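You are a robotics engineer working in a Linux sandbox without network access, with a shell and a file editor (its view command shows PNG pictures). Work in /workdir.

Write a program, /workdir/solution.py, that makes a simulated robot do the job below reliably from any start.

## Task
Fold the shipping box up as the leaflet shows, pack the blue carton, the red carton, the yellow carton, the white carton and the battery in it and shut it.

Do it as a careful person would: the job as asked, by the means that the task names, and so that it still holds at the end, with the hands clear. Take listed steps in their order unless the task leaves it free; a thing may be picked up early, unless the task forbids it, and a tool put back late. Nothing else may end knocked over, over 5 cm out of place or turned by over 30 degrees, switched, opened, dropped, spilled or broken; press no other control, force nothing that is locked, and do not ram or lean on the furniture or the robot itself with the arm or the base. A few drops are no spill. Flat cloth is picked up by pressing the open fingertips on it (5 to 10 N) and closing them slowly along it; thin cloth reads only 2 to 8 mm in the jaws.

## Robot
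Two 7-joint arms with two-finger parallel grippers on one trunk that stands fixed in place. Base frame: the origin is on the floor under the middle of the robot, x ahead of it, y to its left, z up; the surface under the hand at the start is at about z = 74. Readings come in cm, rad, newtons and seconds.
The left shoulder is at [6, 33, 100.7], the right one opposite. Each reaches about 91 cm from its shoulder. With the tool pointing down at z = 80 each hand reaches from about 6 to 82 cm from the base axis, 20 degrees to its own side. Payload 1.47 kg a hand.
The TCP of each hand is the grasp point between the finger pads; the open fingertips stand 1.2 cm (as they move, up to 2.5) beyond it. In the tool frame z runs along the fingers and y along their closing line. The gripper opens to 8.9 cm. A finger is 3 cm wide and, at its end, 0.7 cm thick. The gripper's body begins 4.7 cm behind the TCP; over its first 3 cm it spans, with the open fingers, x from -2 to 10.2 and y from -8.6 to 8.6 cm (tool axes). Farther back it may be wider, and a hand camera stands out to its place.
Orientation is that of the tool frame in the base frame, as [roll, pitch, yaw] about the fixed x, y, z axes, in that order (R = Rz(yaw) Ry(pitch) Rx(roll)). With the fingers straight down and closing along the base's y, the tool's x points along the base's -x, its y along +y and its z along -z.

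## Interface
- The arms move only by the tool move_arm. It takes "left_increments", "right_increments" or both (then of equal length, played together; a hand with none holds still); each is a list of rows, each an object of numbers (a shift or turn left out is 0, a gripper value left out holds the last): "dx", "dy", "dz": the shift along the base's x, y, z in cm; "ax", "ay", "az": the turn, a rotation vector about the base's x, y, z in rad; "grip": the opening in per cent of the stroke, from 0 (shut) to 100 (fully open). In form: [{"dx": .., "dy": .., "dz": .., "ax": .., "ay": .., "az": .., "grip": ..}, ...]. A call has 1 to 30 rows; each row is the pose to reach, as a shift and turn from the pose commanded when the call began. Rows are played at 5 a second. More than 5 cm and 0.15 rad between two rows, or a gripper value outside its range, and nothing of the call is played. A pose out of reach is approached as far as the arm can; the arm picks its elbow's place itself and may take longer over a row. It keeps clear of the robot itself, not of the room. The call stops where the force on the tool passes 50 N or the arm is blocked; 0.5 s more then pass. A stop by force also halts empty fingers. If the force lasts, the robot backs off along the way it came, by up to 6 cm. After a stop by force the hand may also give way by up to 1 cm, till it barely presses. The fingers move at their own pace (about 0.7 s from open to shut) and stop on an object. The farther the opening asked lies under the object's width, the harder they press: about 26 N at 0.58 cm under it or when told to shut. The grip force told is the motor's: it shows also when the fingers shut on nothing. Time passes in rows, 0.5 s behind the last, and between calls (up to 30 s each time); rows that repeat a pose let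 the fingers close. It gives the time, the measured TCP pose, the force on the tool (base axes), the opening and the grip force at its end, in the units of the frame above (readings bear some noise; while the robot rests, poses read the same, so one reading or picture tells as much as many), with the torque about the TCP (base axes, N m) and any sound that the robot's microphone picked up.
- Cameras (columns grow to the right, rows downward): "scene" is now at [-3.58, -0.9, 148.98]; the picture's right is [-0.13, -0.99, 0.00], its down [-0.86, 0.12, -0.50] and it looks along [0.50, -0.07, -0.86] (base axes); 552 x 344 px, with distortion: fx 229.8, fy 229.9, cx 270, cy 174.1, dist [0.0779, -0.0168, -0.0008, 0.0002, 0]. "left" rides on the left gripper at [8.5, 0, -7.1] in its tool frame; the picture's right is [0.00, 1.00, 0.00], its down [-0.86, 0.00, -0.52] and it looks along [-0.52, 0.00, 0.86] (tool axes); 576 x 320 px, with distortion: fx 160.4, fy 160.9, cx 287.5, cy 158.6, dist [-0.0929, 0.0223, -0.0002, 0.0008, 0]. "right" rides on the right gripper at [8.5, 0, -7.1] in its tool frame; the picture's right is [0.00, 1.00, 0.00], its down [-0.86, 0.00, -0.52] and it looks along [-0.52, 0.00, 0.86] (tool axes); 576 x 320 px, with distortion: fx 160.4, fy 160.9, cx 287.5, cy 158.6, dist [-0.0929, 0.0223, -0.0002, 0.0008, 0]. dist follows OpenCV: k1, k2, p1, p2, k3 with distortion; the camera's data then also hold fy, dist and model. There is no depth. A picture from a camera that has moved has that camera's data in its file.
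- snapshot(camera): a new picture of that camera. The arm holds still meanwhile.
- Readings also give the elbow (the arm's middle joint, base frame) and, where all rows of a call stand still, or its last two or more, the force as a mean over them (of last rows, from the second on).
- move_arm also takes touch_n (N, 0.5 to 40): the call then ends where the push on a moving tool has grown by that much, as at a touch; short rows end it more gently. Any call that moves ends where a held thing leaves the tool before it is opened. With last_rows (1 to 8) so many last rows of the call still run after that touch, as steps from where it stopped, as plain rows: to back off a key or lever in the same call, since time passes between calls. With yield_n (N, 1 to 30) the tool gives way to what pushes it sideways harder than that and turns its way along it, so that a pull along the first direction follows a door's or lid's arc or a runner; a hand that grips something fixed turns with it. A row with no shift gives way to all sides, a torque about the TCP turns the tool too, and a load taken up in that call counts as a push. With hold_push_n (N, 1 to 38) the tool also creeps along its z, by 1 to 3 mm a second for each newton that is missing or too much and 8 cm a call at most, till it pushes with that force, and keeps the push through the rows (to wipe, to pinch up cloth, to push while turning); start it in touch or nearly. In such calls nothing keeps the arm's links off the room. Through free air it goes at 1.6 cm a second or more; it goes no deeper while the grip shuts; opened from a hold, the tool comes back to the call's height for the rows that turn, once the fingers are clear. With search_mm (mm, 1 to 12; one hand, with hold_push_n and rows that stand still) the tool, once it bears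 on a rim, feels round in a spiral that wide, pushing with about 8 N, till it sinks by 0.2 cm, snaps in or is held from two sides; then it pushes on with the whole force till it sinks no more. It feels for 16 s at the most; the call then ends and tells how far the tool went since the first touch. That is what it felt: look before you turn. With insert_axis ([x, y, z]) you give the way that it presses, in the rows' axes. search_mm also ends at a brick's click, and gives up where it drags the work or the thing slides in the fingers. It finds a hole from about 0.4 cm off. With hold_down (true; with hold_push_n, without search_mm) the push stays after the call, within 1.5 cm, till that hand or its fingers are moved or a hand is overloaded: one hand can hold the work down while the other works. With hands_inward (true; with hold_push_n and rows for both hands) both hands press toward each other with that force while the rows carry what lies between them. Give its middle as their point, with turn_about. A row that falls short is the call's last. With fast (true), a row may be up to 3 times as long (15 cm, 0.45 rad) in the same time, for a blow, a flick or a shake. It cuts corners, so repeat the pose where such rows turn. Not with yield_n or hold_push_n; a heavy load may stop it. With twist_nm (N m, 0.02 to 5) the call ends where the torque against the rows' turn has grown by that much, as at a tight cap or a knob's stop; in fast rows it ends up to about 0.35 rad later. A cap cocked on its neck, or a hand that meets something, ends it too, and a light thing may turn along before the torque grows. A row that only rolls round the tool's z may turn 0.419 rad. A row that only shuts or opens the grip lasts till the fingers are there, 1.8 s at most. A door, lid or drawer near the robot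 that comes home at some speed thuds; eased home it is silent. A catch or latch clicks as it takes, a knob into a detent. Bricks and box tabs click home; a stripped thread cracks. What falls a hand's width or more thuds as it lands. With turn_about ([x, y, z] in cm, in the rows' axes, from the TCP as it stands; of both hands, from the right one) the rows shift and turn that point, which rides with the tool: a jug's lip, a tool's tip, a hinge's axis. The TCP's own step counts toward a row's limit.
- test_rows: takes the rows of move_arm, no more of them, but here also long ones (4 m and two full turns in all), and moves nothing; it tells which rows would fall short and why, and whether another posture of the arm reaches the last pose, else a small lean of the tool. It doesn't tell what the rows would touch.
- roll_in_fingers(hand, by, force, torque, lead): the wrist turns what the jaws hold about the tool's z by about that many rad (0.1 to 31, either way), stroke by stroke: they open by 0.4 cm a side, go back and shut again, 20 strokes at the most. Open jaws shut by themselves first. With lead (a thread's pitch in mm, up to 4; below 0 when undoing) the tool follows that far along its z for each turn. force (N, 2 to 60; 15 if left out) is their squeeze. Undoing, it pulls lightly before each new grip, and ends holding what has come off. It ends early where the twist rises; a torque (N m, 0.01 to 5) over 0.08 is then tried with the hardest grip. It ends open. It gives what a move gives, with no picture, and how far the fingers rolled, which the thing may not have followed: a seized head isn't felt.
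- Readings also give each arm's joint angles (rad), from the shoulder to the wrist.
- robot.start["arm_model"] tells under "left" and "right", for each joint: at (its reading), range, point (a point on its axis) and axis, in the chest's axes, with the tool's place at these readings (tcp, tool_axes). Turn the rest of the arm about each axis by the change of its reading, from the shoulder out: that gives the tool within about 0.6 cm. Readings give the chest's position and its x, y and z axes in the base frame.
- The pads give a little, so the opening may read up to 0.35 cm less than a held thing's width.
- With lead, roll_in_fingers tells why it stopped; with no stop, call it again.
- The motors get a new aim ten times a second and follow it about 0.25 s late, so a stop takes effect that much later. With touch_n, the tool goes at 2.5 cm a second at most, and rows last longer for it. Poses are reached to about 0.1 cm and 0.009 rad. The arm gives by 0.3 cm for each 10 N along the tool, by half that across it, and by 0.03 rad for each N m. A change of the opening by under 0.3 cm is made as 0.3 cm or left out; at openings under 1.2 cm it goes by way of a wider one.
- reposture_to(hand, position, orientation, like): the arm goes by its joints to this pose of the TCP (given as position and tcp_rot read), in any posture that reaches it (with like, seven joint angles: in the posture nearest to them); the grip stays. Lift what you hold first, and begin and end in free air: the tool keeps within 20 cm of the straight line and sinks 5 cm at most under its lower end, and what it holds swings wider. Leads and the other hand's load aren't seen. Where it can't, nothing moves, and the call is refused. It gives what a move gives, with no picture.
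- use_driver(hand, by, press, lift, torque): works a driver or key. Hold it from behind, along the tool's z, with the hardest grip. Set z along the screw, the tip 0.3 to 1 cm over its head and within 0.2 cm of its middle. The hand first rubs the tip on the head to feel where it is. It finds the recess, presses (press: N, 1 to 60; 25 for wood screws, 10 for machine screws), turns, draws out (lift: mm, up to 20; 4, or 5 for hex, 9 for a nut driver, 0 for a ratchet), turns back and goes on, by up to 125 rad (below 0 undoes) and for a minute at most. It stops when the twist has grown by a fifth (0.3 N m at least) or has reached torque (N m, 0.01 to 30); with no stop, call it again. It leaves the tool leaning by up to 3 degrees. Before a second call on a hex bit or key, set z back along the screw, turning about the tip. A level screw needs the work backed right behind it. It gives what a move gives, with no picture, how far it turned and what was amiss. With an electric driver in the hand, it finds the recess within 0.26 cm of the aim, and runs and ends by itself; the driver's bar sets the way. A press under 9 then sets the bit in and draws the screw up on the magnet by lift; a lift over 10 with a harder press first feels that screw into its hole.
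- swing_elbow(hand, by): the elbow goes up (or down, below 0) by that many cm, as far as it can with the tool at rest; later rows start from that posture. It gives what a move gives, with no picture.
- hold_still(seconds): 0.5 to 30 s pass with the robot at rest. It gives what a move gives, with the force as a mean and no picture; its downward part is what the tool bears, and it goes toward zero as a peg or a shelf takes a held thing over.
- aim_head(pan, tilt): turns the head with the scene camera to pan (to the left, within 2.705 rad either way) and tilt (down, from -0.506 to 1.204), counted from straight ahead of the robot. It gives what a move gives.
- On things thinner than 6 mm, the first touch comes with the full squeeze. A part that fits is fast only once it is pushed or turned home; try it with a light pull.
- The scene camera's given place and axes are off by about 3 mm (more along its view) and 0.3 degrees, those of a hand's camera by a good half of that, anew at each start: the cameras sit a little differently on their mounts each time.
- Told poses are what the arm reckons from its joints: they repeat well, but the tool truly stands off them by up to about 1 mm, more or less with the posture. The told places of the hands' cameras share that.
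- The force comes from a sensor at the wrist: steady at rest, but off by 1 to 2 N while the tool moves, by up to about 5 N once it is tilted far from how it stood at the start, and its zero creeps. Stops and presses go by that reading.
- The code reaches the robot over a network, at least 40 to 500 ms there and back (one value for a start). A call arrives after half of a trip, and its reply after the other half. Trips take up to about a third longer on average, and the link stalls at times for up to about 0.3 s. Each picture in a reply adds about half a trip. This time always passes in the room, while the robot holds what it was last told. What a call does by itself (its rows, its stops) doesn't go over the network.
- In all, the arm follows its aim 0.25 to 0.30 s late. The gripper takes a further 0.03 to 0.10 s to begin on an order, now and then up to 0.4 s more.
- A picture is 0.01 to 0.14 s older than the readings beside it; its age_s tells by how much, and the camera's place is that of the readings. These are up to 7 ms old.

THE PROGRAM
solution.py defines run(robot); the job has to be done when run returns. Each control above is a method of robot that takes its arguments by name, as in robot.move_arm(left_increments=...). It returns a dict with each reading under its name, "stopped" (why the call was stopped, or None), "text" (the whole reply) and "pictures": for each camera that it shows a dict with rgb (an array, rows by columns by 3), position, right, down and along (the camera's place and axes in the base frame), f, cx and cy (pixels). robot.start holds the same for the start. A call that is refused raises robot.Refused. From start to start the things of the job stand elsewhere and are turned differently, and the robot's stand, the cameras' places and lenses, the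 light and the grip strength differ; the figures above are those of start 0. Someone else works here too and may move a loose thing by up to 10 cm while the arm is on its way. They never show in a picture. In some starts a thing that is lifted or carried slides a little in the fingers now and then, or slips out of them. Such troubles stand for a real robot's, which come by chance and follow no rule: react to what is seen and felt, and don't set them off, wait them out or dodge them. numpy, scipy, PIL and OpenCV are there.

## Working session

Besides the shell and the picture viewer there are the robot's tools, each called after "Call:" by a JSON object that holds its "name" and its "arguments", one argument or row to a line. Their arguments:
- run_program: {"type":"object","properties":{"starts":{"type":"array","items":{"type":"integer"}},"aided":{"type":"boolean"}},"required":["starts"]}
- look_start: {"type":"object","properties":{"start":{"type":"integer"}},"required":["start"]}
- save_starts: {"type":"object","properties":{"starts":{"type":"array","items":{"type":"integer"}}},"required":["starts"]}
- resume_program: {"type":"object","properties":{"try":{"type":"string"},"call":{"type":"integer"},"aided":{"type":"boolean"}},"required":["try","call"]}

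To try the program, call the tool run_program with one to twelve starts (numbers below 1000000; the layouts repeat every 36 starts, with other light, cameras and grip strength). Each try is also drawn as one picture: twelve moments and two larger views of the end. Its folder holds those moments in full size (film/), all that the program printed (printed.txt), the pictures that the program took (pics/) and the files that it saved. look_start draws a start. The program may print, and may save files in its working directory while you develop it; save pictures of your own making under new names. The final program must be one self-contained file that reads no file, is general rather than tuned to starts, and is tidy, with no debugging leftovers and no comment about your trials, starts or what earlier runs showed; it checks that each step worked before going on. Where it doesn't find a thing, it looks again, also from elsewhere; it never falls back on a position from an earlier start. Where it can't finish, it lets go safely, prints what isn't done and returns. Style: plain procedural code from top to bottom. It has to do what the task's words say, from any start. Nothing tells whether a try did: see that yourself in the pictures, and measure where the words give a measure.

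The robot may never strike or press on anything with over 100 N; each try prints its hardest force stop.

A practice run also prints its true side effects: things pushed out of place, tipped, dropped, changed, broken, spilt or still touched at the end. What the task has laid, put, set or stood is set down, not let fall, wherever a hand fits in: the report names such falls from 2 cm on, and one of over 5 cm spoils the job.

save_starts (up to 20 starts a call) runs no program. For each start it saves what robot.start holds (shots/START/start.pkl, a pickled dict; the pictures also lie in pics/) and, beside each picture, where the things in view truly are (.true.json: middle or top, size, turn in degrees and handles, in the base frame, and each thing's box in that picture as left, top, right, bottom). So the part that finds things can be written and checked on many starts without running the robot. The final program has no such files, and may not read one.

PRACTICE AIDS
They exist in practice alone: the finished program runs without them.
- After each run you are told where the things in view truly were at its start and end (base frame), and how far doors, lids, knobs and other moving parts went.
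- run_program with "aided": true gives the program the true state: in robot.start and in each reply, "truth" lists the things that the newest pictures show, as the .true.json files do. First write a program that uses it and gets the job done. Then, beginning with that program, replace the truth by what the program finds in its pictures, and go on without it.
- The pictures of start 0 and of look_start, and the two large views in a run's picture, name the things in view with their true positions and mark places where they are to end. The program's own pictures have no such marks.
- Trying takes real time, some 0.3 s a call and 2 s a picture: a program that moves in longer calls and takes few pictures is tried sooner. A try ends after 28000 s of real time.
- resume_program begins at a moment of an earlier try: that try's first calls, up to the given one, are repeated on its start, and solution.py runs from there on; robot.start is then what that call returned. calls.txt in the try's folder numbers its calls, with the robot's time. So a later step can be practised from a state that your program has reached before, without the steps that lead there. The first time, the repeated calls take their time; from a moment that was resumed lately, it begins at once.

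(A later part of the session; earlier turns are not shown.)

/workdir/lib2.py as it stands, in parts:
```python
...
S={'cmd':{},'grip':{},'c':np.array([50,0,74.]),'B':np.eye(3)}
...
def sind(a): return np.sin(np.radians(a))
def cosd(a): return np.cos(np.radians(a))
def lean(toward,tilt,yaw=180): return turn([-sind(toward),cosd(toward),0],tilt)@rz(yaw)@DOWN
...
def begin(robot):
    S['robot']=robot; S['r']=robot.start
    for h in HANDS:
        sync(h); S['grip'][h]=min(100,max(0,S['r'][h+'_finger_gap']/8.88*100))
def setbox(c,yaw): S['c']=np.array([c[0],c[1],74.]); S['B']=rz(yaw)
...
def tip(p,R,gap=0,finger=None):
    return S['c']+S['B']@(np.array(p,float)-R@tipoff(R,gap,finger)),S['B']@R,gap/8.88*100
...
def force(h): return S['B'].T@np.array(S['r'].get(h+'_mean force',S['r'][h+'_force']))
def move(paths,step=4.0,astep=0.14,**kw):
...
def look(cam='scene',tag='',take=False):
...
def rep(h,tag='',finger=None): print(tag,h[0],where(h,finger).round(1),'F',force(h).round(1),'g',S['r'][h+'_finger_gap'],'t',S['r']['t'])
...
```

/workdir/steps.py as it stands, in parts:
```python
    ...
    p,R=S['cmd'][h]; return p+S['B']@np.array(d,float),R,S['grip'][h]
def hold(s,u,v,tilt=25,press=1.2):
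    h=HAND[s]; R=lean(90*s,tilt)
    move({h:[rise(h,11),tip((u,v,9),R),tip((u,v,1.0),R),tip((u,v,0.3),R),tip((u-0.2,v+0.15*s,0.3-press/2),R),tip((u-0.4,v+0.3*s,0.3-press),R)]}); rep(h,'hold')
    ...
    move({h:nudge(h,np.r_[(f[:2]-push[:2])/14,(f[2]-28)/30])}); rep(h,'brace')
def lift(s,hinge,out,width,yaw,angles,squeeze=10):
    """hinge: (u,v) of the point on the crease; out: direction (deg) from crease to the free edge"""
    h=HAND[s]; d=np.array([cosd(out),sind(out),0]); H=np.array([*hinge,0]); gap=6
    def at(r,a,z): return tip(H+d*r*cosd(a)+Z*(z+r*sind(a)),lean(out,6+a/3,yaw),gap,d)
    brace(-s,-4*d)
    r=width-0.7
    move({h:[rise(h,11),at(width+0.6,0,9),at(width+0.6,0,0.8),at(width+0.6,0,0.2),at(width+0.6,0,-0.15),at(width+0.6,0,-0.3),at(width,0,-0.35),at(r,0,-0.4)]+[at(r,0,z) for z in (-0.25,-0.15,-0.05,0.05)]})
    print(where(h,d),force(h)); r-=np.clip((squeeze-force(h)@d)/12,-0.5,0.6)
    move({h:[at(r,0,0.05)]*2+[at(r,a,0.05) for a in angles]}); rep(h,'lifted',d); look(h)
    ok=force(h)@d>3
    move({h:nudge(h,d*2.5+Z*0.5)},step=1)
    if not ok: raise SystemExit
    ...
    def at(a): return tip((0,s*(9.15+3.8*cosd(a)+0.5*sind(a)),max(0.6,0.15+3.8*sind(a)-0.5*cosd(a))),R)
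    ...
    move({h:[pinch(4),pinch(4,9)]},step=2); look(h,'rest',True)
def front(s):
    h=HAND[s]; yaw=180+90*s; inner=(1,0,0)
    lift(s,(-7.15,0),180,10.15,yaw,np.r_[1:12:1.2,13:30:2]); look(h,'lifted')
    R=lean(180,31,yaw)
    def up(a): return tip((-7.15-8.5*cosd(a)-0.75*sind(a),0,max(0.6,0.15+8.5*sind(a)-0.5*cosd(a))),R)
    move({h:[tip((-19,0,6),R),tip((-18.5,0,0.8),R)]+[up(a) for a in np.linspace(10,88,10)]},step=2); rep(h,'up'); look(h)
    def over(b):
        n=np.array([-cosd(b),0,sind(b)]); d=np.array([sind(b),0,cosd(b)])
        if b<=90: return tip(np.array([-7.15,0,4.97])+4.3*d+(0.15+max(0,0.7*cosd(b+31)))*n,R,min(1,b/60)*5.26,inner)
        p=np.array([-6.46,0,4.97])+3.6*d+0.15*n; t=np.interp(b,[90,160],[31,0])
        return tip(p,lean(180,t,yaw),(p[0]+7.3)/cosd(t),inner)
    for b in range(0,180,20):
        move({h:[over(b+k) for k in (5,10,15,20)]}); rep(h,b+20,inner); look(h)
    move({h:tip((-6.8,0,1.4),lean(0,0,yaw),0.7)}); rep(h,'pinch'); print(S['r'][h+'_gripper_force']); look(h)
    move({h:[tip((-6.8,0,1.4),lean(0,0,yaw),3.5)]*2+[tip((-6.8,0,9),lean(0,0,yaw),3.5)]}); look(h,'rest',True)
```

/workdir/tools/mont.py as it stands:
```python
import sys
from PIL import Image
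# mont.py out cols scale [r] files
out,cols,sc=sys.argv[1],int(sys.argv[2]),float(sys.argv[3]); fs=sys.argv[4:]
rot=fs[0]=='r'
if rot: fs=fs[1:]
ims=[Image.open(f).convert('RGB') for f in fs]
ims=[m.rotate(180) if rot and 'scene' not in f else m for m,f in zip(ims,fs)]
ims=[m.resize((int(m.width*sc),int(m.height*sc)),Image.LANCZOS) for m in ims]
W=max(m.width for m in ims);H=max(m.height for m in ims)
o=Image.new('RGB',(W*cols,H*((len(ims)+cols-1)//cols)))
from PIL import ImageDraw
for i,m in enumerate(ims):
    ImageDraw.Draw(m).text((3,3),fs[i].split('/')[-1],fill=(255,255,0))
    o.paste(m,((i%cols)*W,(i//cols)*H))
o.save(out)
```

View /workdir/view/leaflet.png

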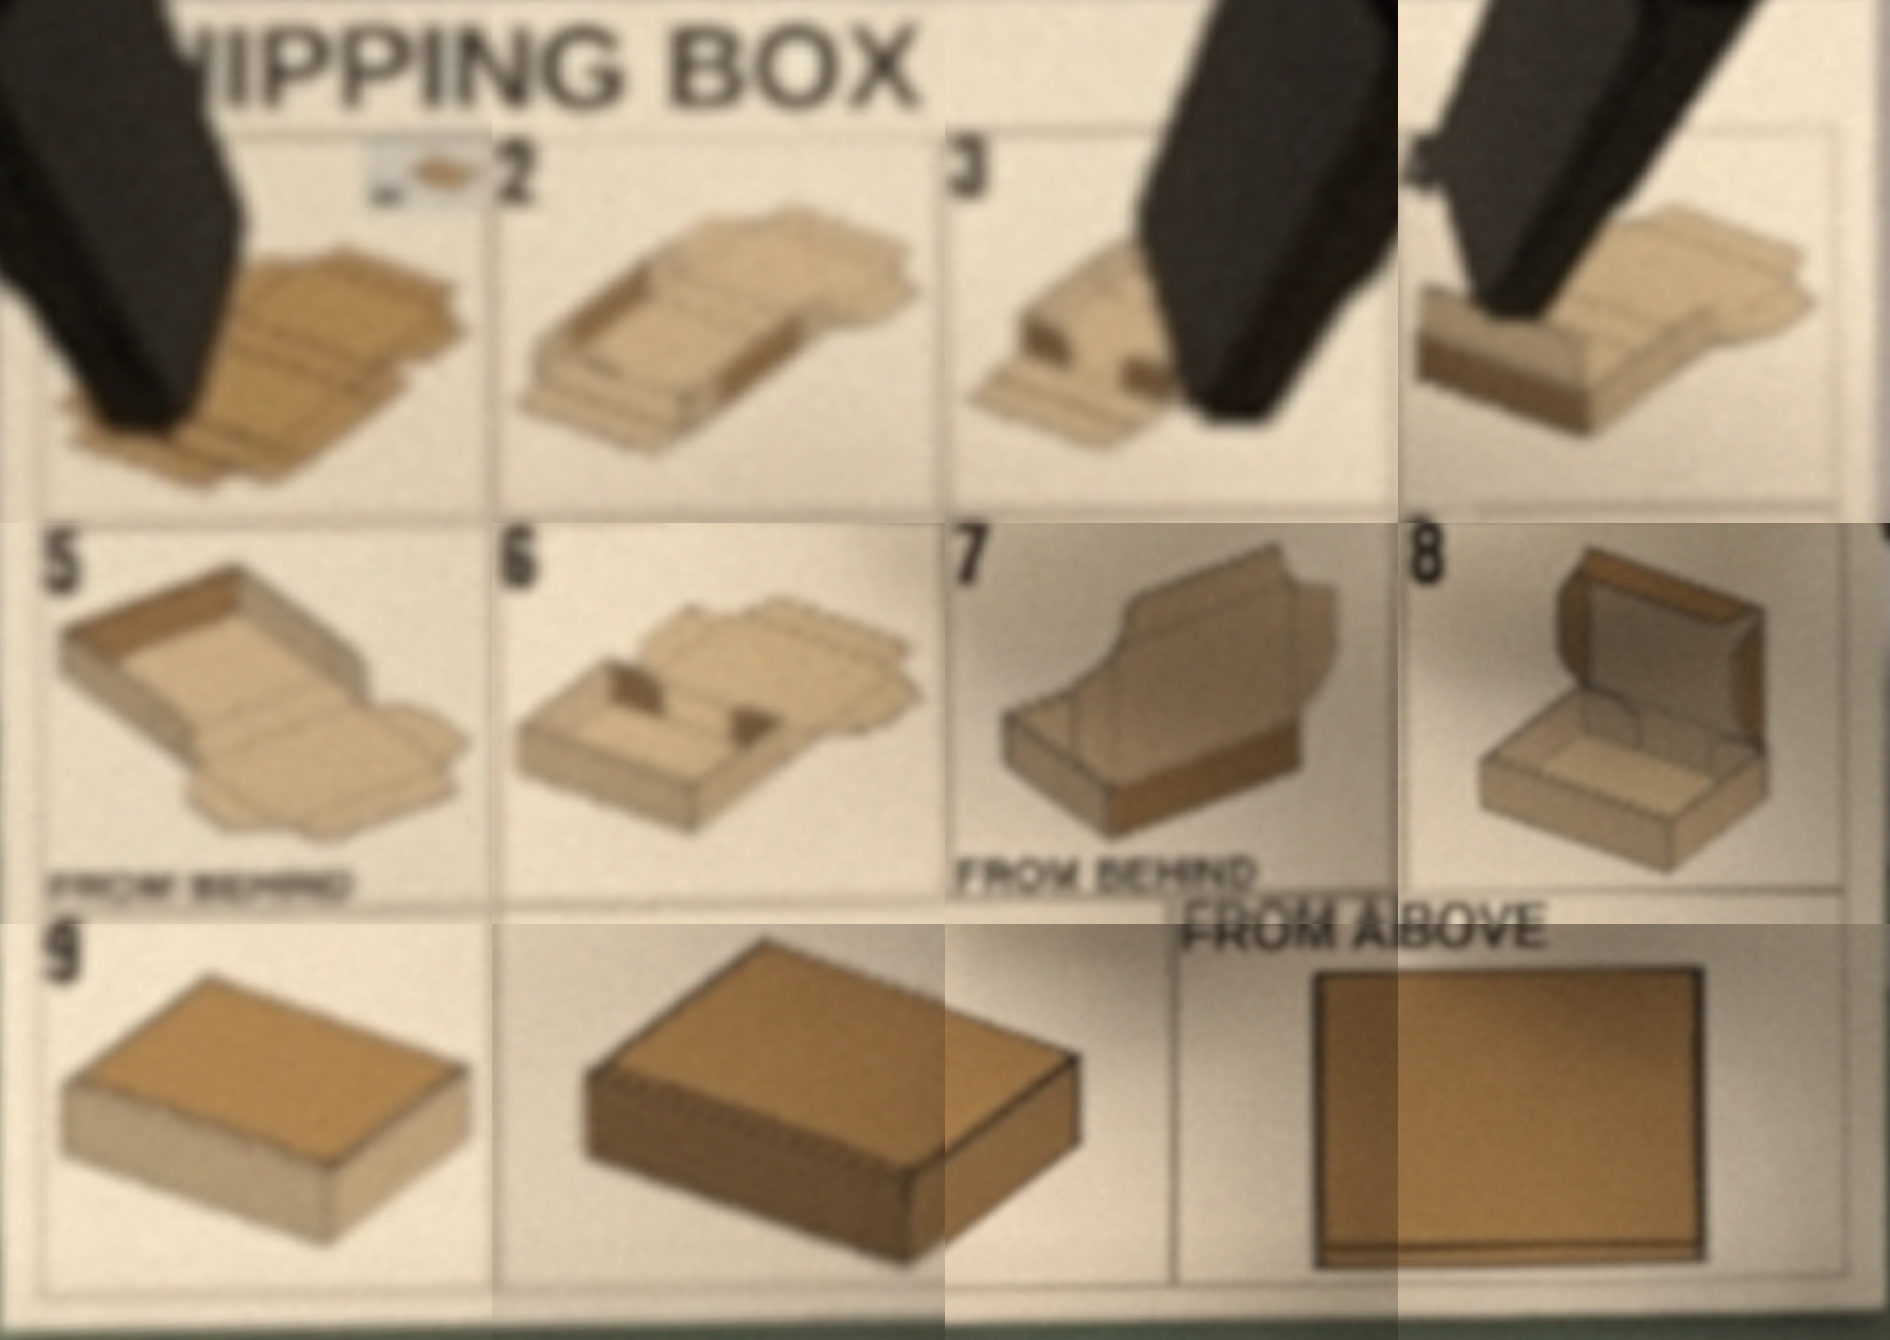

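View /workdir/view/blank.png

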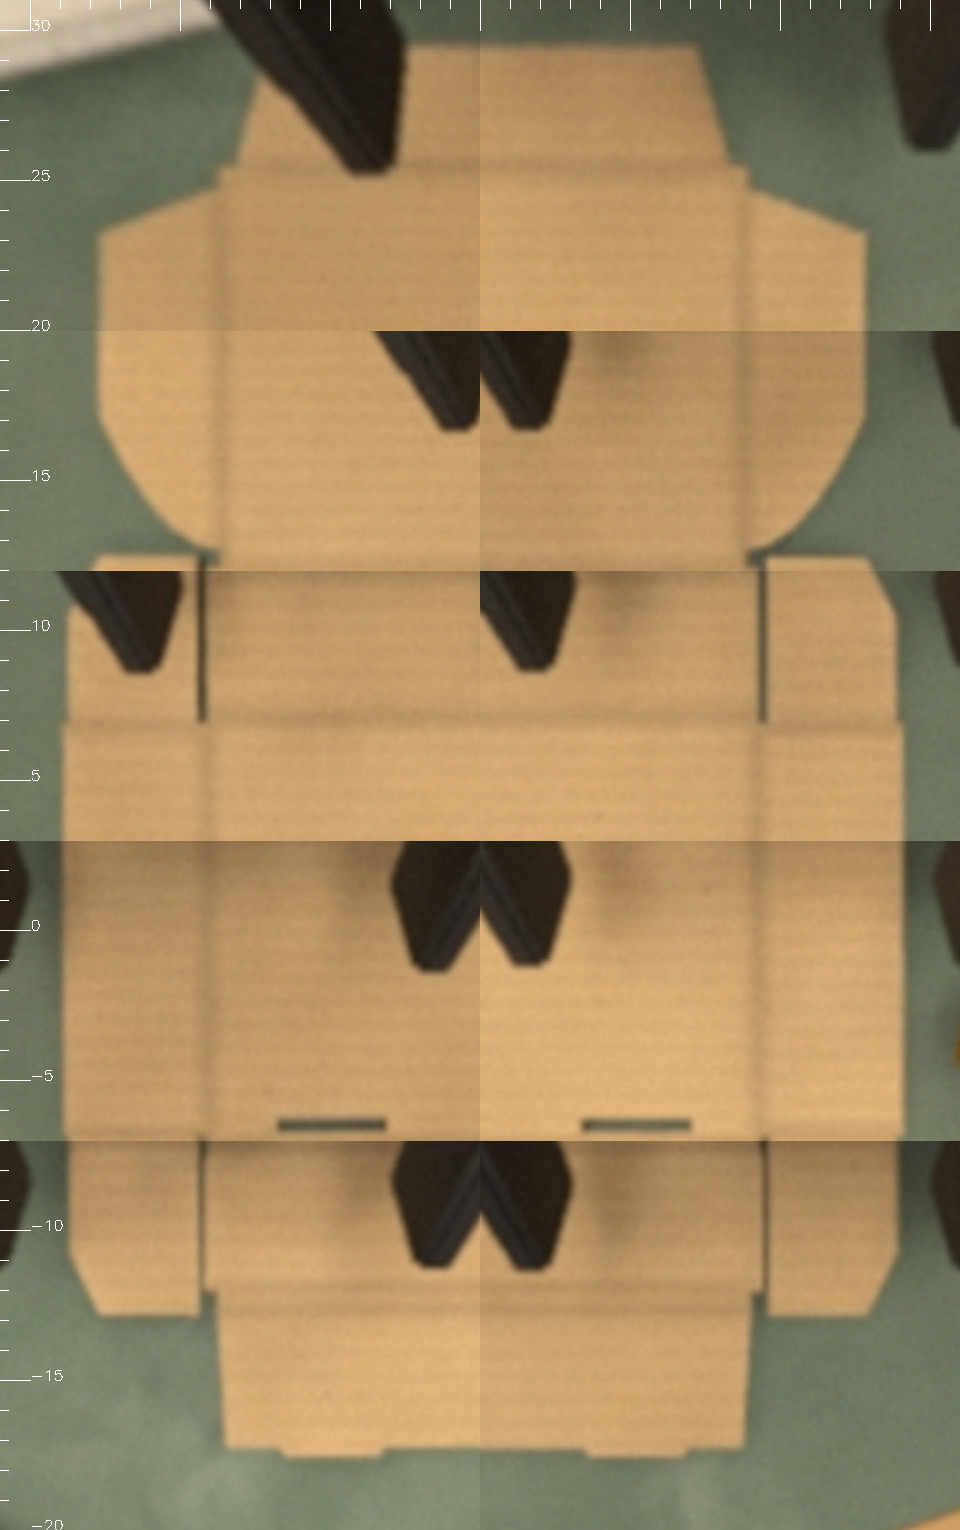

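```bash
cd /workdir && python3 - <<'E'
s=open('steps.py').read()
s=s.replace("def lift(s,hinge,out,width,yaw,angles,squeeze=10):","def lift(s,hinge,out,width,yaw,angles,squeeze=10,shrink=0):")
s=s.replace("[at(r,a,0.05) for a in angles]","[at(r-shrink*a/50,a,0.05) for a in angles]")
s=s.replace("ok=force(h)@d>3","ok=force(h)@d>1.5")
s=s.replace("np.r_[1:12:1.2,13:30:2]); look(h,'lifted')","np.r_[1:12:1.2,13:30:2,32:54:3],shrink=0.6); look(h,'lifted')")
open('steps.py','w').write(s)
E
cat lib2.py steps.py > solution.py; cat >> solution.py <<'E'
def run(robot):
  try:
    begin(robot); setbox((43.6,-6.5),-5.5)
    front(-1); look('scene')
  except SystemExit: pass
E
```

```text
(no output)
```

Call:
{"name": "resume_program", "arguments": {
  "try": "023_start26",
  "call": 47,
  "aided": true
}}

```text
start 26: the program ran to its end; ended at 173 s after 31 calls; force stops 1, the hardest at 55 N; side effects: order box is still touched; picture: runs/027_start26/film.png
truly, at the start (base frame, cm): shipping box middle [42.8, -6.5, 74.1], turned -95.0 degrees; carton middle [63.1, -27.7, 75.0], turned 95.0 degrees; shipping box inside top [42.9, -6.5, 74.3], turned -95.0 degrees; carton middle [39.1, 17.5, 75.0], turned 117.0 degrees; carton middle [50.7, -27.2, 74.9], turned -70.0 degrees; carton middle [50.8, 23.1, 75.0], turned -21.0 degrees; battery middle [65.8, 28.1, 74.8], turned -55.0 degrees; polish bottle middle [39.2, 32.0, 78.4], turned -90.0 degrees; shipping box right back ear middle [51.3, -18.9, 74.1], turned to 0.0 degrees (shut 90.0, open 0.0); duster middle [54.8, 36.1, 76.0], its own corners [[48.4, 43.3, 76.8], [53.5, 35.3, 74.1], [51.8, 30.9, 75.9], [60.0, 44.0, 74.1]], 26% lying open; shipping box right lid wing middle [60.7,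 -18.6, 74.1], turned to 0.0 degrees (shut 90.0, open 0.0); oil bottle middle [39.2, 38.5, 77.8], turned -90.0 degrees; shipping box left side middle [43.8, 5.0, 74.1], turned to 0.0 degrees (shut 90.0, open 0.0); shipping box left back ear middle [53.3, 4.1, 74.1], turned to 0.0 degrees (shut 90.0, open 0.0); shipping box right side middle [41.8, -18.1, 74.1], turned to 0.0 degrees (shut 90.0, open 0.0); pick tin middle [32.2, 35.5, 75.4], turned -90.0 degrees
truly, at the end (base frame, cm): shipping box middle [45.2, -7.1, 74.1], turned -96.0 degrees; carton middle [63.1, -27.7, 75.0], turned 95.0 degrees; shipping box inside top [45.4, -7.1, 74.3], turned -96.0 degrees; carton middle [39.1, 17.5, 75.0], turned 117.0 degrees; carton middle [50.7, -27.2, 74.9], turned -70.0 degrees; carton middle [50.8, 23.1, 75.0], turned -21.0 degrees; shipping box inner wall middle [36.1, -6.2, 81.0], turned to 27.2 degrees (shut 90.0, open 0.0); shipping box left side middle [46.2, 2.4, 76.5], turned to 79.6 degrees (shut 90.0, open 0.0); shipping box wall top middle [35.3, -6.1, 78.4], turned to 28.8 degrees (shut 90.0, open 0.0); shipping box left front ear middle [39.5, 0.3, 77.0], turned to 97.0 degrees (shut 90.0, open 0.0); shipping box front wall middle [36.7, -6.2, 76.1], turned to 54.9 degrees (shut 90.0, open 0.0); shipping box back wall middle [54.7, -8.1, 74.1], turned to 0.0 degrees (shut 90.0, open 0.0); shipping box left back ear middle [55.6, 1.5, 76.5], turned to -1.0 degrees (shut 90.0, open 0.0); shipping box right front ear middle [38.1, -13.1, 77.0], turned to 97.4 degrees (shut 90.0, open 0.0); shipping box right side middle [44.2, -16.6, 76.5], turned to 79.6 degrees (shut 90.0, open 0.0); shipping box right back ear middle [53.7, -17.7, 76.5], turned to -1.2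 degrees (shut 90.0, open 0.0)
truly, parts that move: shipping box right back ear turns from 90 (shut) to 0 (open) degrees: 0 at the start, -1.3 to 0 on the way, -1.2 at the end; shipping box right lid wing turns from 90 (shut) to 0 (open) degrees: 0 at the start, 0 to 0 on the way, 0 at the end; shipping box left side turns from 90 (shut) to 0 (open) degrees: 0 at the start, 0 to 81.6 on the way, 79.6 at the end; shipping box left back ear turns from 90 (shut) to 0 (open) degrees: 0 at the start, -1.1 to 0 on the way, -1 at the end; shipping box right side turns from 90 (shut) to 0 (open) degrees: 0 at the start, 0 to 81.9 on the way, 79.6 at the end; shipping box back wall turns from 90 (shut) to 0 (open) degrees: 0.1 at the start, 0 to 0.2 on the way, 0 at the end; shipping box inner wall turns from 90 (shut) to 0 (open) degrees: 1.1 at the start, 0.5 to 53.1 on the way, 27.2 at the end; shipping box wall top turns from 90 (shut) to 0 (open) degrees: 1.3 at the start, 1.2 to 54.3 on the way, 28.8 at the end
brace l [2.2 1.6 0.3] F [-0.2  1.5 21.3] g 0.0 t 123.6
[-17.17   0.14   0.07] [-9.31  0.71  0.8 ]
lifted r [-12.5   0.1   7.1] F [-2.8 -0.1 -0.1] g 6.08 t 134.1
  box[43.7, -6.5, 74.1] -5/0  : fw=45 iw=9 lbe=-1 lfe=97 ls=80 rbe=-1 rfe=97 rs=80 wt=11
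  box[43.7, -6.6, 74.1] -5/0  lifted: fw=18 lbe=-1 lfe=97 ls=80 rbe=-1 rfe=97 rs=80 wt=1
up r [-8.2  0.1  8.7] F [-1.7 -0.4  0.4] g 0.0 t 141.2
  box[43.7, -6.6, 74.1] -5/0  : fw=83 iw=5 lbe=-1 lfe=97 ls=80 rbe=-1 rfe=97 rs=80 wt=6
20 r [-6.3  0.1  9.3] F [-1.7 -0.1  0.9] g 1.66 t 143.4
  box[43.7, -6.6, 74.1] -5/0  : fw=92 iw=6 lbe=-1 lfe=98 ls=80 rbe=-1 rfe=97 rs=80 wt=8
40 r [-4.7  0.1  8.7] F [-2.1 -0.1  2.9] g 3.55 t 145.6
  box[43.7, -6.6, 74.1] -5/0  : fw=94 iw=13 lbe=-1 lfe=117 ls=79 rbe=-1 rfe=115 rs=79 wt=18
60 r [-3.5  0.1  7.5] F [-1.1  0.4  4. ] g 5.28 t 147.8
  box[43.7, -6.6, 74.1] -5/0  : fw=96 iw=13 lbe=-1 lfe=123 ls=76 rbe=-1 rfe=130 rs=78 wt=36
80 r [-2.9  0.1  6.3] F [-0.6 -1.   6.9] g 5.38 t 150.0
  box[43.7, -6.6, 74.1] -5/0  : fw=96 iw=14 lbe=-1 lfe=120 ls=76 rbe=-1 rfe=125 rs=77 wt=54
100 r [-2.5  0.1  5.8] F [-3.1 -3.1 23.1] g 5.25 t 152.7
  box[43.7, -6.6, 74.1] -5/0  : fw=96 iw=28 lbe=-1 lfe=123 ls=78 rbe=-1 rfe=126 rs=77 wt=49
120 r [-2.3  0.2  5.4] F [-3.4 -7.7 37.7] g 4.93 t 155.4
  box[43.7, -6.5, 74.1] -5/0  : fw=95 iw=46 lbe=-1 lfe=123 ls=80 rbe=-1 rfe=126 rs=80 wt=40
140 r [-1.5  0.1  4.9] F [10.4 -6.1 37. ] g 5.73 t 157.7
  box[43.7, -6.5, 74.1] -5/0  : fw=94 iw=53 lbe=-1 lfe=123 ls=81 rbe=-1 rfe=126 rs=81 wt=36
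   NOTE stopped in row 4 (right hand): the force on the tool passed its limit at 55 N (the readings are from after the stop) (hand on the other arm); the commanded pose is now the measured one
160 r [-2.2  0.1  4.5] F [-2.5 -1.2  0.5] g 5.09 t 160.0
  box[45.1, -6.8, 74.1] -6/0  : fw=94 iw=35 lbe=-1 lfe=121 ls=79 rbe=-1 rfe=130 rs=81 wt=39
   NOTE stopped in row 3 (right hand): the held thing left the tool; the commanded pose is now the measured one
180 r [-4.2  0.3  2.3] F [-0.6  0.4  2.1] g 3.36 t 162.3
  box[45.2, -6.8, 74.1] -6/0  : fw=76 iw=43 lbe=-1 lfe=104 ls=79 rbe=-1 rfe=102 rs=79 wt=54
pinch r [-6.3  0.3  2.1] F [ 3.1  2.6 15.1] g 3.39 t 164.1
13.0
  box[45.2, -6.8, 74.1] -6/0  : fw=70 iw=51 lbe=-1 lfe=99 ls=82 rbe=-1 rfe=96 rs=82 wt=53
  box[45.2, -7.1, 74.1] -6/0  rest: fw=55 iw=27 lbe=-1 lfe=97 ls=80 rbe=-1 rfe=97 rs=80 wt=29
  box[45.2, -7.1, 74.1] -6/0  : fw=55 iw=27 lbe=-1 lfe=97 ls=80 rbe=-1 rfe=97 rs=80 wt=29
```

```bash
cd /workdir && ls runs/027_start26/pics/*.png runs/027_start26/film; python3 tools/mont.py view/a.png 3 1.0 $(ls runs/027_start26/pics/*.png | sed -n '2,13p')
```

```text
runs/027_start26/pics/072_right.png
runs/027_start26/pics/075_right.png
runs/027_start26/pics/077_right.png
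runs/027_start26/pics/080_right.png
runs/027_start26/pics/082_right.png
runs/027_start26/pics/084_right.png
runs/027_start26/pics/087_right.png
runs/027_start26/pics/089_right.png
runs/027_start26/pics/091_right.png
runs/027_start26/pics/093_right.png
runs/027_start26/pics/096_right.png
runs/027_start26/pics/098_right.png
runs/027_start26/pics/100_right.png
runs/027_start26/pics/103_right.png
runs/027_start26/pics/104_scene.png

runs/027_start26/film:
00_121s.png
01_127s.png
02_127s.png
03_134s.png
04_142s.png
05_150s.png
06_150s.png
07_158s.png
08_172s.png
09_173s.png
10_173s.png
11_173s.png
```

View /workdir/view/a.png

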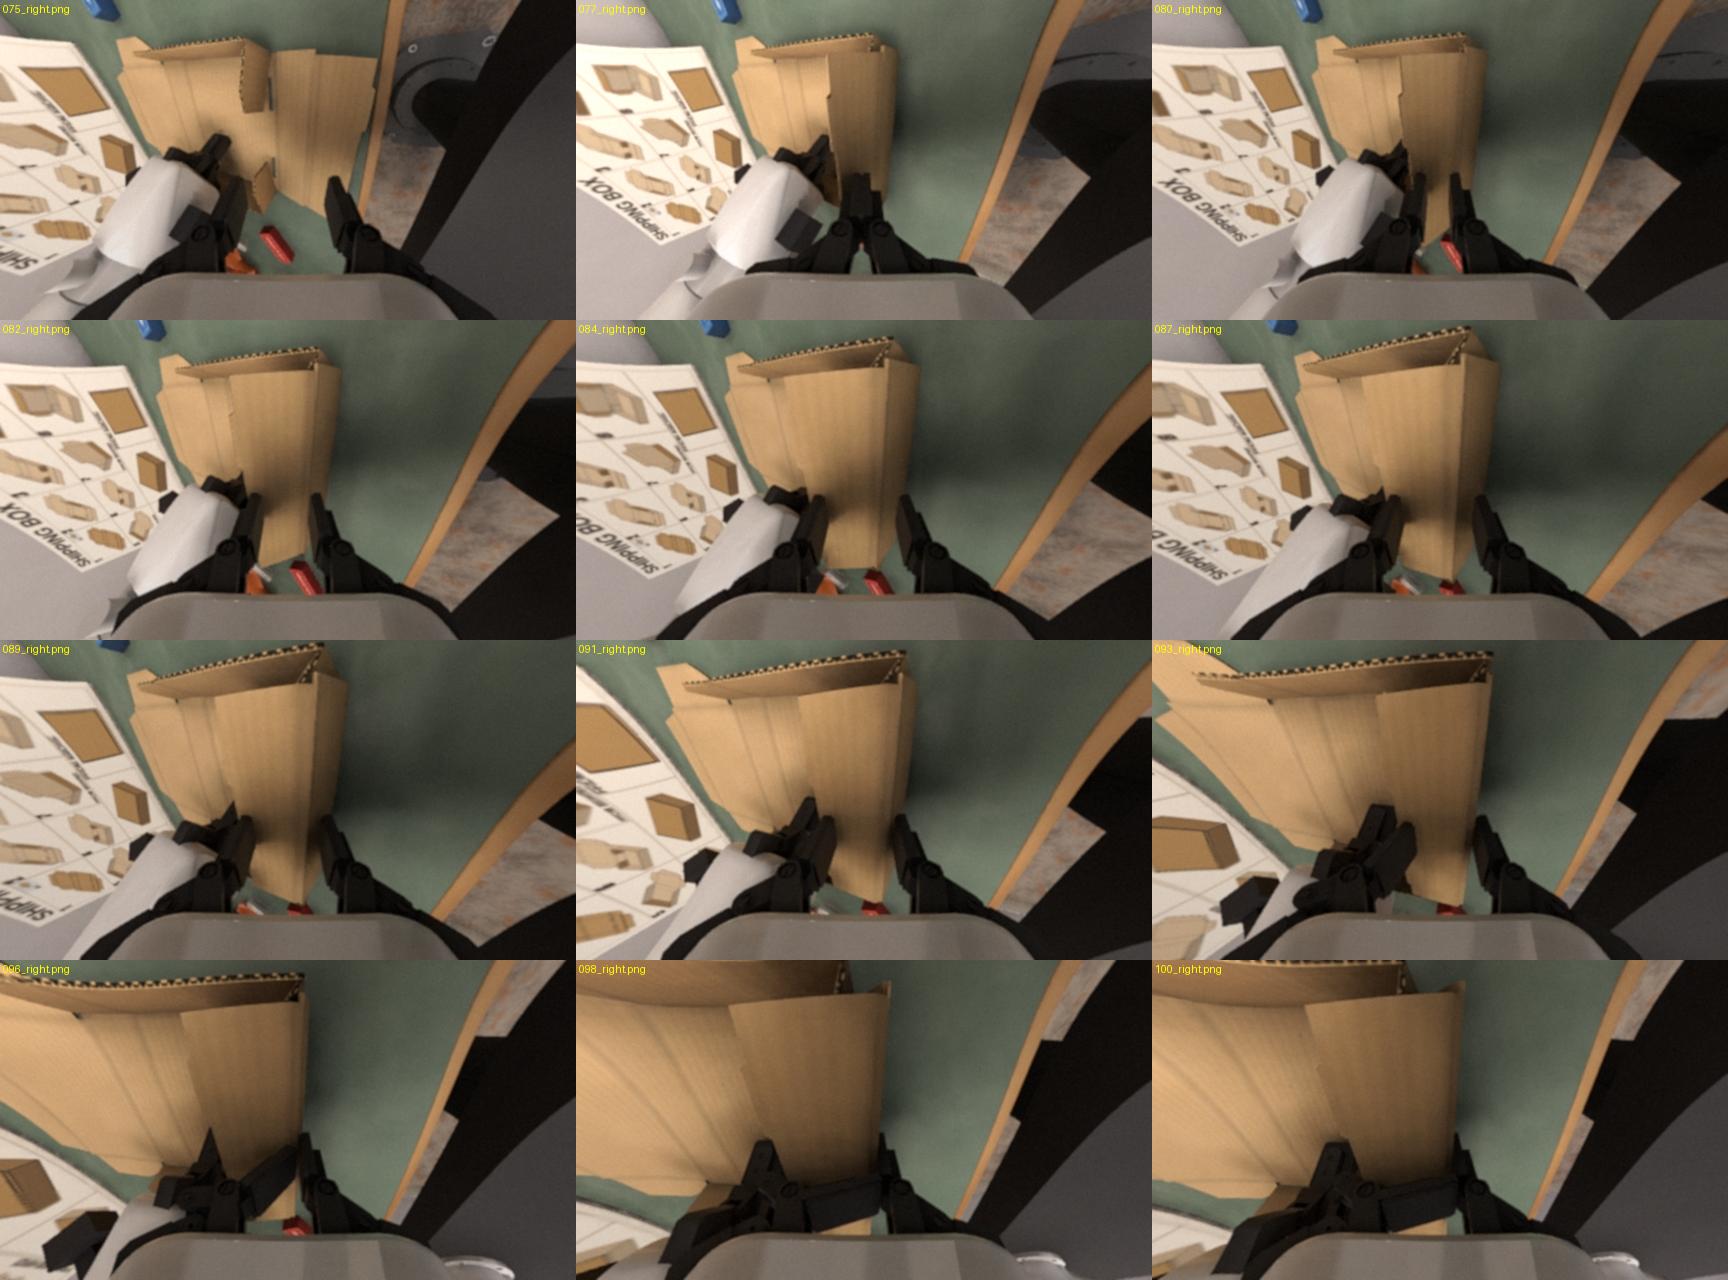

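```bash
cd /workdir && tail -n 22 runs/014_start0/printed.txt | cut -c1-200; echo; tail -n 30 runs/015_start0/printed.txt | cut -c1-200; echo; tail -n 25 runs/014_start0/solution.py; cat runs/023_start26/calls.txt | head -20; cat runs/023_start26/printed.txt | head -30 | cut -c1-150
```

```text
   after right tip [ 0.03 -6.75  3.09] F [ 0.91 -2.22  1.2 ] gap 0.0 t 160.8
  [right] released long: box[50.2, -0.5, 74.1] -20 tilt 0 rs=80 ls=0 bw=0 fw=0 rbe=-0 rfe=-0 wt=-0 lbe=0 lfe=-0 iw=-0
   138 right tip [ 0.07 -6.74  3.04] F [ 0.91 -3.08  0.  ] gap 0.0 t 182.3
  [right] held: box[50.2, -0.5, 74.1] -20 tilt 0 rs=134 ls=0 rbe=-0 bw=0 fw=0 rfe=-0 wt=-0 lbe=0 lfe=-0 iw=-0
  [right] released rep: box[50.2, -0.5, 74.1] -20 tilt 0 rs=80 ls=0 bw=0 fw=0 rbe=-0 rfe=-0 wt=-0 lbe=0 lfe=-0 iw=-0
   short left [-0.51 -0.01 -1.04] head pan, tilt: [-0.134, 1.044]
   150 right tip [ 0.06 -6.4   2.68] F [-0.36 -7.79  6.4 ] gap 0.0 t 192.5
  [right] held: box[50.1, -0.5, 74.1] -20 tilt 0 rs=141 ls=0 rbe=-12 rfe=-12 lbe=0 lfe=0 bw=0 fw=0 wt=-0 iw=-0
  [right] released 150: box[50.1, -0.5, 74.1] -20 tilt 0 ls=0 rs=82 lbe=0 lfe=0 rbe=-2 bw=0 rfe=-2 fw=0 wt=-0 iw=-0
   STOP stopped in row 8 (left hand): the force on the tool passed its limit at 50 N (the readings are from after the stop); the commanded pose is now the measured one
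   160 right tip [ 0.22 -6.09  2.81] F [ 0.03 -2.12  3.5 ] gap 0.0 t 198.8
  [right] held: box[50.4, -0.1, 74.1] -20 tilt 0 rs=138 ls=0 rbe=-9 rfe=-9 lbe=0 bw=0 lfe=0 fw=0 wt=-0 iw=-0
  [right] released 160: box[50.4, -0.1, 74.1] -20 tilt 0 ls=0 rs=82 lbe=0 bw=0 lfe=0 rbe=-1 fw=0 rfe=-1 wt=-0 iw=-0
   170 right tip [ 0.15 -5.7   2.13] F [ -3.29 -11.42  21.5 ] gap 0.0 t 204.7
  [right] held: box[50.6, 0.2, 74.1] -20 tilt 0 rs=147 ls=0 rbe=-28 rfe=-28 lbe=0 bw=0 lfe=0 fw=0 wt=-0 iw=-0
  [right] released 170: box[50.6, 0.1, 74.1] -20 tilt 0 ls=0 rs=85 lbe=0 bw=0 lfe=0 fw=0 rfe=-16 rbe=-16 wt=-0 iw=-0
   180 right tip [ 0.14 -5.48  1.75] F [ -4.42 -10.66  26.8 ] gap 0.0 t 210.7
  [right] held: box[50.7, 0.3, 74.1] -20 tilt 0 rs=155 ls=0 rbe=-56 rfe=-56 lbe=0 bw=0 fw=0 lfe=0 wt=-0 iw=-0
  [right] released 180: box[50.7, 0.3, 74.1] -20 tilt 0 ls=0 rs=88 rfe=-34 rbe=-34 lbe=0 bw=0 fw=0 lfe=0 wt=-0 iw=-0
   190 right tip [ 0.07 -5.42  1.24] F [ -4.85 -10.07  24.6 ] gap 0.0 t 216.6
  [right] held: box[50.7, 0.3, 74.1] -20 tilt 0 rs=161 ls=0 rfe=-78 rbe=-78 lbe=0 bw=0 fw=0 lfe=0 wt=-0 iw=-0
  [right] released 190: box[50.7, 0.3, 74.1] -20 tilt 0 ls=0 rs=91 rfe=-38 rbe=-38 lbe=0 bw=0 fw=0 lfe=0 wt=-0 iw=-0

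  [right] released 3: box[50.2, -0.5, 74.1] -20 tilt 0 rs=78 ls=0 bw=0 fw=0 rbe=-0 rfe=0 wt=-0 lbe=0 lfe=0 iw=-0
77.6 140.6
  [right] released 5: box[50.2, -0.5, 74.1] -20 tilt 0 rs=79 ls=0 bw=0 fw=0 rbe=-0 rfe=0 wt=-0 lbe=0 lfe=0 iw=-0
78.8 152.1
  [right] released 10: box[50.2, -0.5, 74.1] -20 tilt 0 rs=79 ls=0 bw=0 fw=0 rbe=-0 rfe=0 wt=-0 lbe=0 lfe=-0 iw=-0
79.3 168.7
  [right] released 20: box[50.2, -0.5, 74.1] -20 tilt 0 rs=79 ls=0 bw=0 fw=0 rbe=-0 rfe=0 wt=-0 lbe=0 lfe=-0 iw=-0
79.4 195.1
  [right] released 30: box[50.2, -0.5, 74.1] -20 tilt 0 rs=79 ls=0 bw=0 fw=0 rbe=-0 rfe=0 wt=-0 lbe=0 lfe=-0 iw=-0
79.4 231.5
  [right] released 60: box[50.2, -0.5, 74.1] -20 tilt 0 rs=80 ls=0 bw=0 fw=0 rbe=-0 rfe=-0 wt=-0 lbe=0 lfe=-0 iw=-0
79.6 298.6
  [right] released 90: box[50.2, -0.5, 74.1] -20 tilt 0 rs=80 ls=0 bw=0 fw=0 rbe=-0 rfe=0 wt=-0 lbe=0 lfe=-0 iw=-0
79.6 396.4
  [right] rest: box[50.2, -0.5, 74.1] -20 tilt 0 rs=80 ls=0 bw=0 fw=0 rbe=-0 rfe=-0 wt=-0 lbe=0 lfe=-0 iw=-0
79.6
  [right] rest: box[50.2, -0.6, 74.1] -20 tilt 0 rs=80 ls=0 bw=0 fw=0 rbe=-0 rfe=-0 wt=-0 lbe=0 lfe=-0 iw=-0
79.6
  [right] rest: box[50.1, -0.6, 74.1] -20 tilt 0 rs=80 ls=0 bw=0 fw=0 rbe=-0 rfe=-0 wt=-0 lbe=0 lfe=-0 iw=-0
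79.6

def touch(h,xy,R,g,off=(0,0,0),z0=0.6,f=1.5):
    move(**{h:tip((*xy,z0),R,g,off)})
    move(**{h:tip((*xy,-0.6),R,g,off)},step=0.1,touch_n=2)
    for k in range(4):
        p,Rr=S['cmd'][h]; r=move(**{h:[(p-[0,0,0.08],Rr,g)]*2})
        if r[h+'_force'][2]>f: break
    print('  touch',h,where(h,off),force(h))
    return where(h,off)[2]
def run(robot):
    begin(robot); setbox((50.2,-0.5),-20)
    RR=rx(25)
    def at(a,r=3.8): return tip((0,-9.15-r*cosd(a)-0.5*sind(a),max(0.3,0.15+r*sind(a)-0.5*cosd(a))),RR,0)
    def cyc(amax,hold,tag,n=1):
        move(right=tip((0,-13,3.5),RR,0))
        for k in range(n):
            move(right=[at(a) for a in np.linspace(70,amax,8)])
            if k<n-1: move(right=[at(a) for a in np.linspace(amax,70,4)])
        rep('right',amax); look('right','held')
        if hold: S['r']=robot.hold_still(seconds=hold); rep('right','after')
        move(right=[at(a) for a in np.linspace(amax,100,4)]+[tip((0,-14,4),RR,0)]); look('right','released '+tag)
    cyc(138,25,'long')
    cyc(138,0,'rep',5)
    move(left=tip((0,1,3),rx(-40)));move(left=tip((0,5,3),rx(-40)));move(left=tip((0,5,-0.2),rx(-40)),step=0.5)
    for a in (150,160,170,180,190): cyc(a,0,str(a))
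    robot.snapshot(camera='scene')
1 3.9 s reposture_to
2 8.0 s reposture_to
3 10.1 s move_arm
4 13.0 s move_arm
5 16.0 s move_arm
6 18.1 s move_arm
7 21.2 s move_arm
8 22.7 s move_arm
9 27.9 s move_arm
10 34.8 s hold_still
11 35.2 s snapshot
12 38.2 s move_arm
13 38.6 s snapshot
14 42.0 s move_arm
15 44.9 s move_arm
16 49.1 s move_arm
17 51.0 s move_arm
18 52.7 s move_arm
19 53.1 s snapshot
20 56.0 s move_arm
[ 0.14 13.98 -0.02] [-1.93 11.68 11.3 ]
[ 0.1  13.97  0.03] [ 1.29 10.55  1.8 ]
[ 0.13 13.91  0.53] [ 1.84 10.   -0.5 ]
  box[43.1, -6.3, 74.1] -5/0  : ls=6 rbe=-1 rfe=-1 rs=79
lifted l [ 0.2 12.3  3.6] F [-3.7 12.1  7.5] g 6.27 t 56.0
  box[43.1, -6.3, 74.1] -5/0  : ls=47 rbe=-1 rfe=-1 rs=79
folded l [0.1 6.7 2.7] F [-0.5  4.5  2. ] g 0.0 t 71.0
  box[43.1, -6.3, 74.1] -5/0  : lbe=-3 lfe=-3 ls=136 rbe=-1 rfe=-1 rs=79
  box[43.2, -6.3, 74.1] -5/0  rest: lbe=-1 lfe=-1 ls=80 rbe=-1 rfe=-1 rs=79
pinched l [-1.5  7.6  2.4] F [0.5 0.2 0.2] g 1.76 t 85.5
  box[43.4, -6.4, 74.1] -6/0  : lbe=-1 lfe=166 ls=89 rbe=-1 rfe=-1 rs=79
  box[43.4, -6.4, 74.1] -6/0  rest: lbe=-1 lfe=97 ls=80 rbe=-1 rfe=-1 rs=79
   NOTE stopped in row 4 (left hand): the force on the tool passed its limit at 50 N (the readings are from after the stop); the commanded pose is now
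hold l [2.1 1.6 0.3] F [-4.5  2.5 16.2] g 0.0 t 92.9
pinched r [-1.8 -8.   2.3] F [-0.   0.1  0.1] g 1.76 t 103.6
  box[43.5, -6.5, 74.1] -5/0  : lbe=-1 lfe=97 ls=80 rbe=-1 rfe=168 rs=86
  box[43.5, -6.5, 74.1] -5/0  rest: lbe=-1 lfe=97 ls=80 rbe=-1 rfe=97 rs=80
  box[43.5, -6.5, 74.1] -5/0  : lbe=-1 lfe=97 ls=80 rbe=-1 rfe=97 rs=80
[-17.43  -0.2    0.03] [-10.52  -1.32  18.1 ]
[-17.23  -0.22   0.06] [-7.55  1.45  5.7 ]
[-16.76  -0.33   1.4 ] [-0.31  0.07 -0.3 ]
  box[43.6, -6.5, 74.1] -5/0  : iw=1 lbe=-1 lfe=97 ls=80 rbe=-1 rfe=97 rs=80 wt=1
lifted r [-15.   -0.4   5.5] F [-0.7  0.2 -0.4] g 6.02 t 120.5
  box[43.6, -6.5, 74.1] -5/0  : iw=1 lbe=-1 lfe=97 ls=80 rbe=-1 rfe=97 rs=80 wt=1
```

```bash
cd /workdir && python3 - <<'E'
s=open('steps.py').read()
s=s.replace("""def hold(s,u,v,tilt=25,press=1.2):
    h=HAND[s]; R=lean(90*s,tilt)""","""def hold(s,u,v,tilt=25,press=1.2,toward=90):
    h=HAND[s]; R=lean(toward*s,tilt)""")
i=s.index("def front(s):")
s=s[:i]+'''def front(s):
    h=HAND[s]; yaw=180+90*s; inner=(1,0,0)
    lift(s,(-7.15,0),180,10.15,yaw,np.r_[1:12:1.2,13:30:2,32:54:3],shrink=0.6)
    R=lean(180,31,yaw)
    def up(a): return tip((-7.15-9*cosd(a)-0.75*sind(a),0,max(0.6,0.15+9*sind(a)-0.5*cosd(a))),R)
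    move({h:[tip((-19,0,6),R),tip((-18.5,0,0.8),R)]+[up(a) for a in np.linspace(10,88,10)]},step=2); rep(h,'up'); look(h)
    roll(s)
def roll(s):
    h=HAND[s]; yaw=180+90*s; inner=(1,0,0)
    def over(b):
        t=np.interp(b,[90,160],[31,0]); R=lean(180,t,yaw)
        n=np.array([-cosd(b),0,sind(b)]); d=np.array([sind(b),0,cosd(b)])
        H=np.array([-7.15,0,4.97])+0.69*np.array([sind(b/2),0,cosd(b/2)])
        rho=np.interp(b,[20,90,120,180],[3.9,2.3,2.5,3.3])
        p=H+rho*d+(0.15+max(0,0.7*cosd(b+31)) if b<90 else 0.15)*n
        return tip(p,R,min(6,max(0,p[0]+np.interp(b,[90,170],[7.5,7.3]))/cosd(t)),inner)
    for b in range(0,180,20):
        ok=move({h:[over(b+k) for k in (5,10,15,20)]}); rep(h,b+20,inner); look(h)
        if not ok or np.linalg.norm(force(h))>25: raise SystemExit
    move({h:tip((-6.8,0,1.4),lean(0,0,yaw),0.5)}); rep(h,'pinch'); print(S['r'][h+'_gripper_force']); look(h)
    move({h:[tip((-6.8,0,1.4),lean(0,0,yaw),3.5)]*2+[tip((-6.8,0,9),lean(0,0,yaw),3.5)]}); look(h,'rest',True)
'''
open('steps.py','w').write(s)
E
cat lib2.py steps.py > solution.py; cat >> solution.py <<'E'
def run(robot):
  try:
    begin(robot); setbox((43.6,-6.5),-5.5)
    hold(1,4,2.5,tilt=30,toward=60)
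    front(-1); look('scene')
  except SystemExit: pass
E
```

```text
(no output)
```

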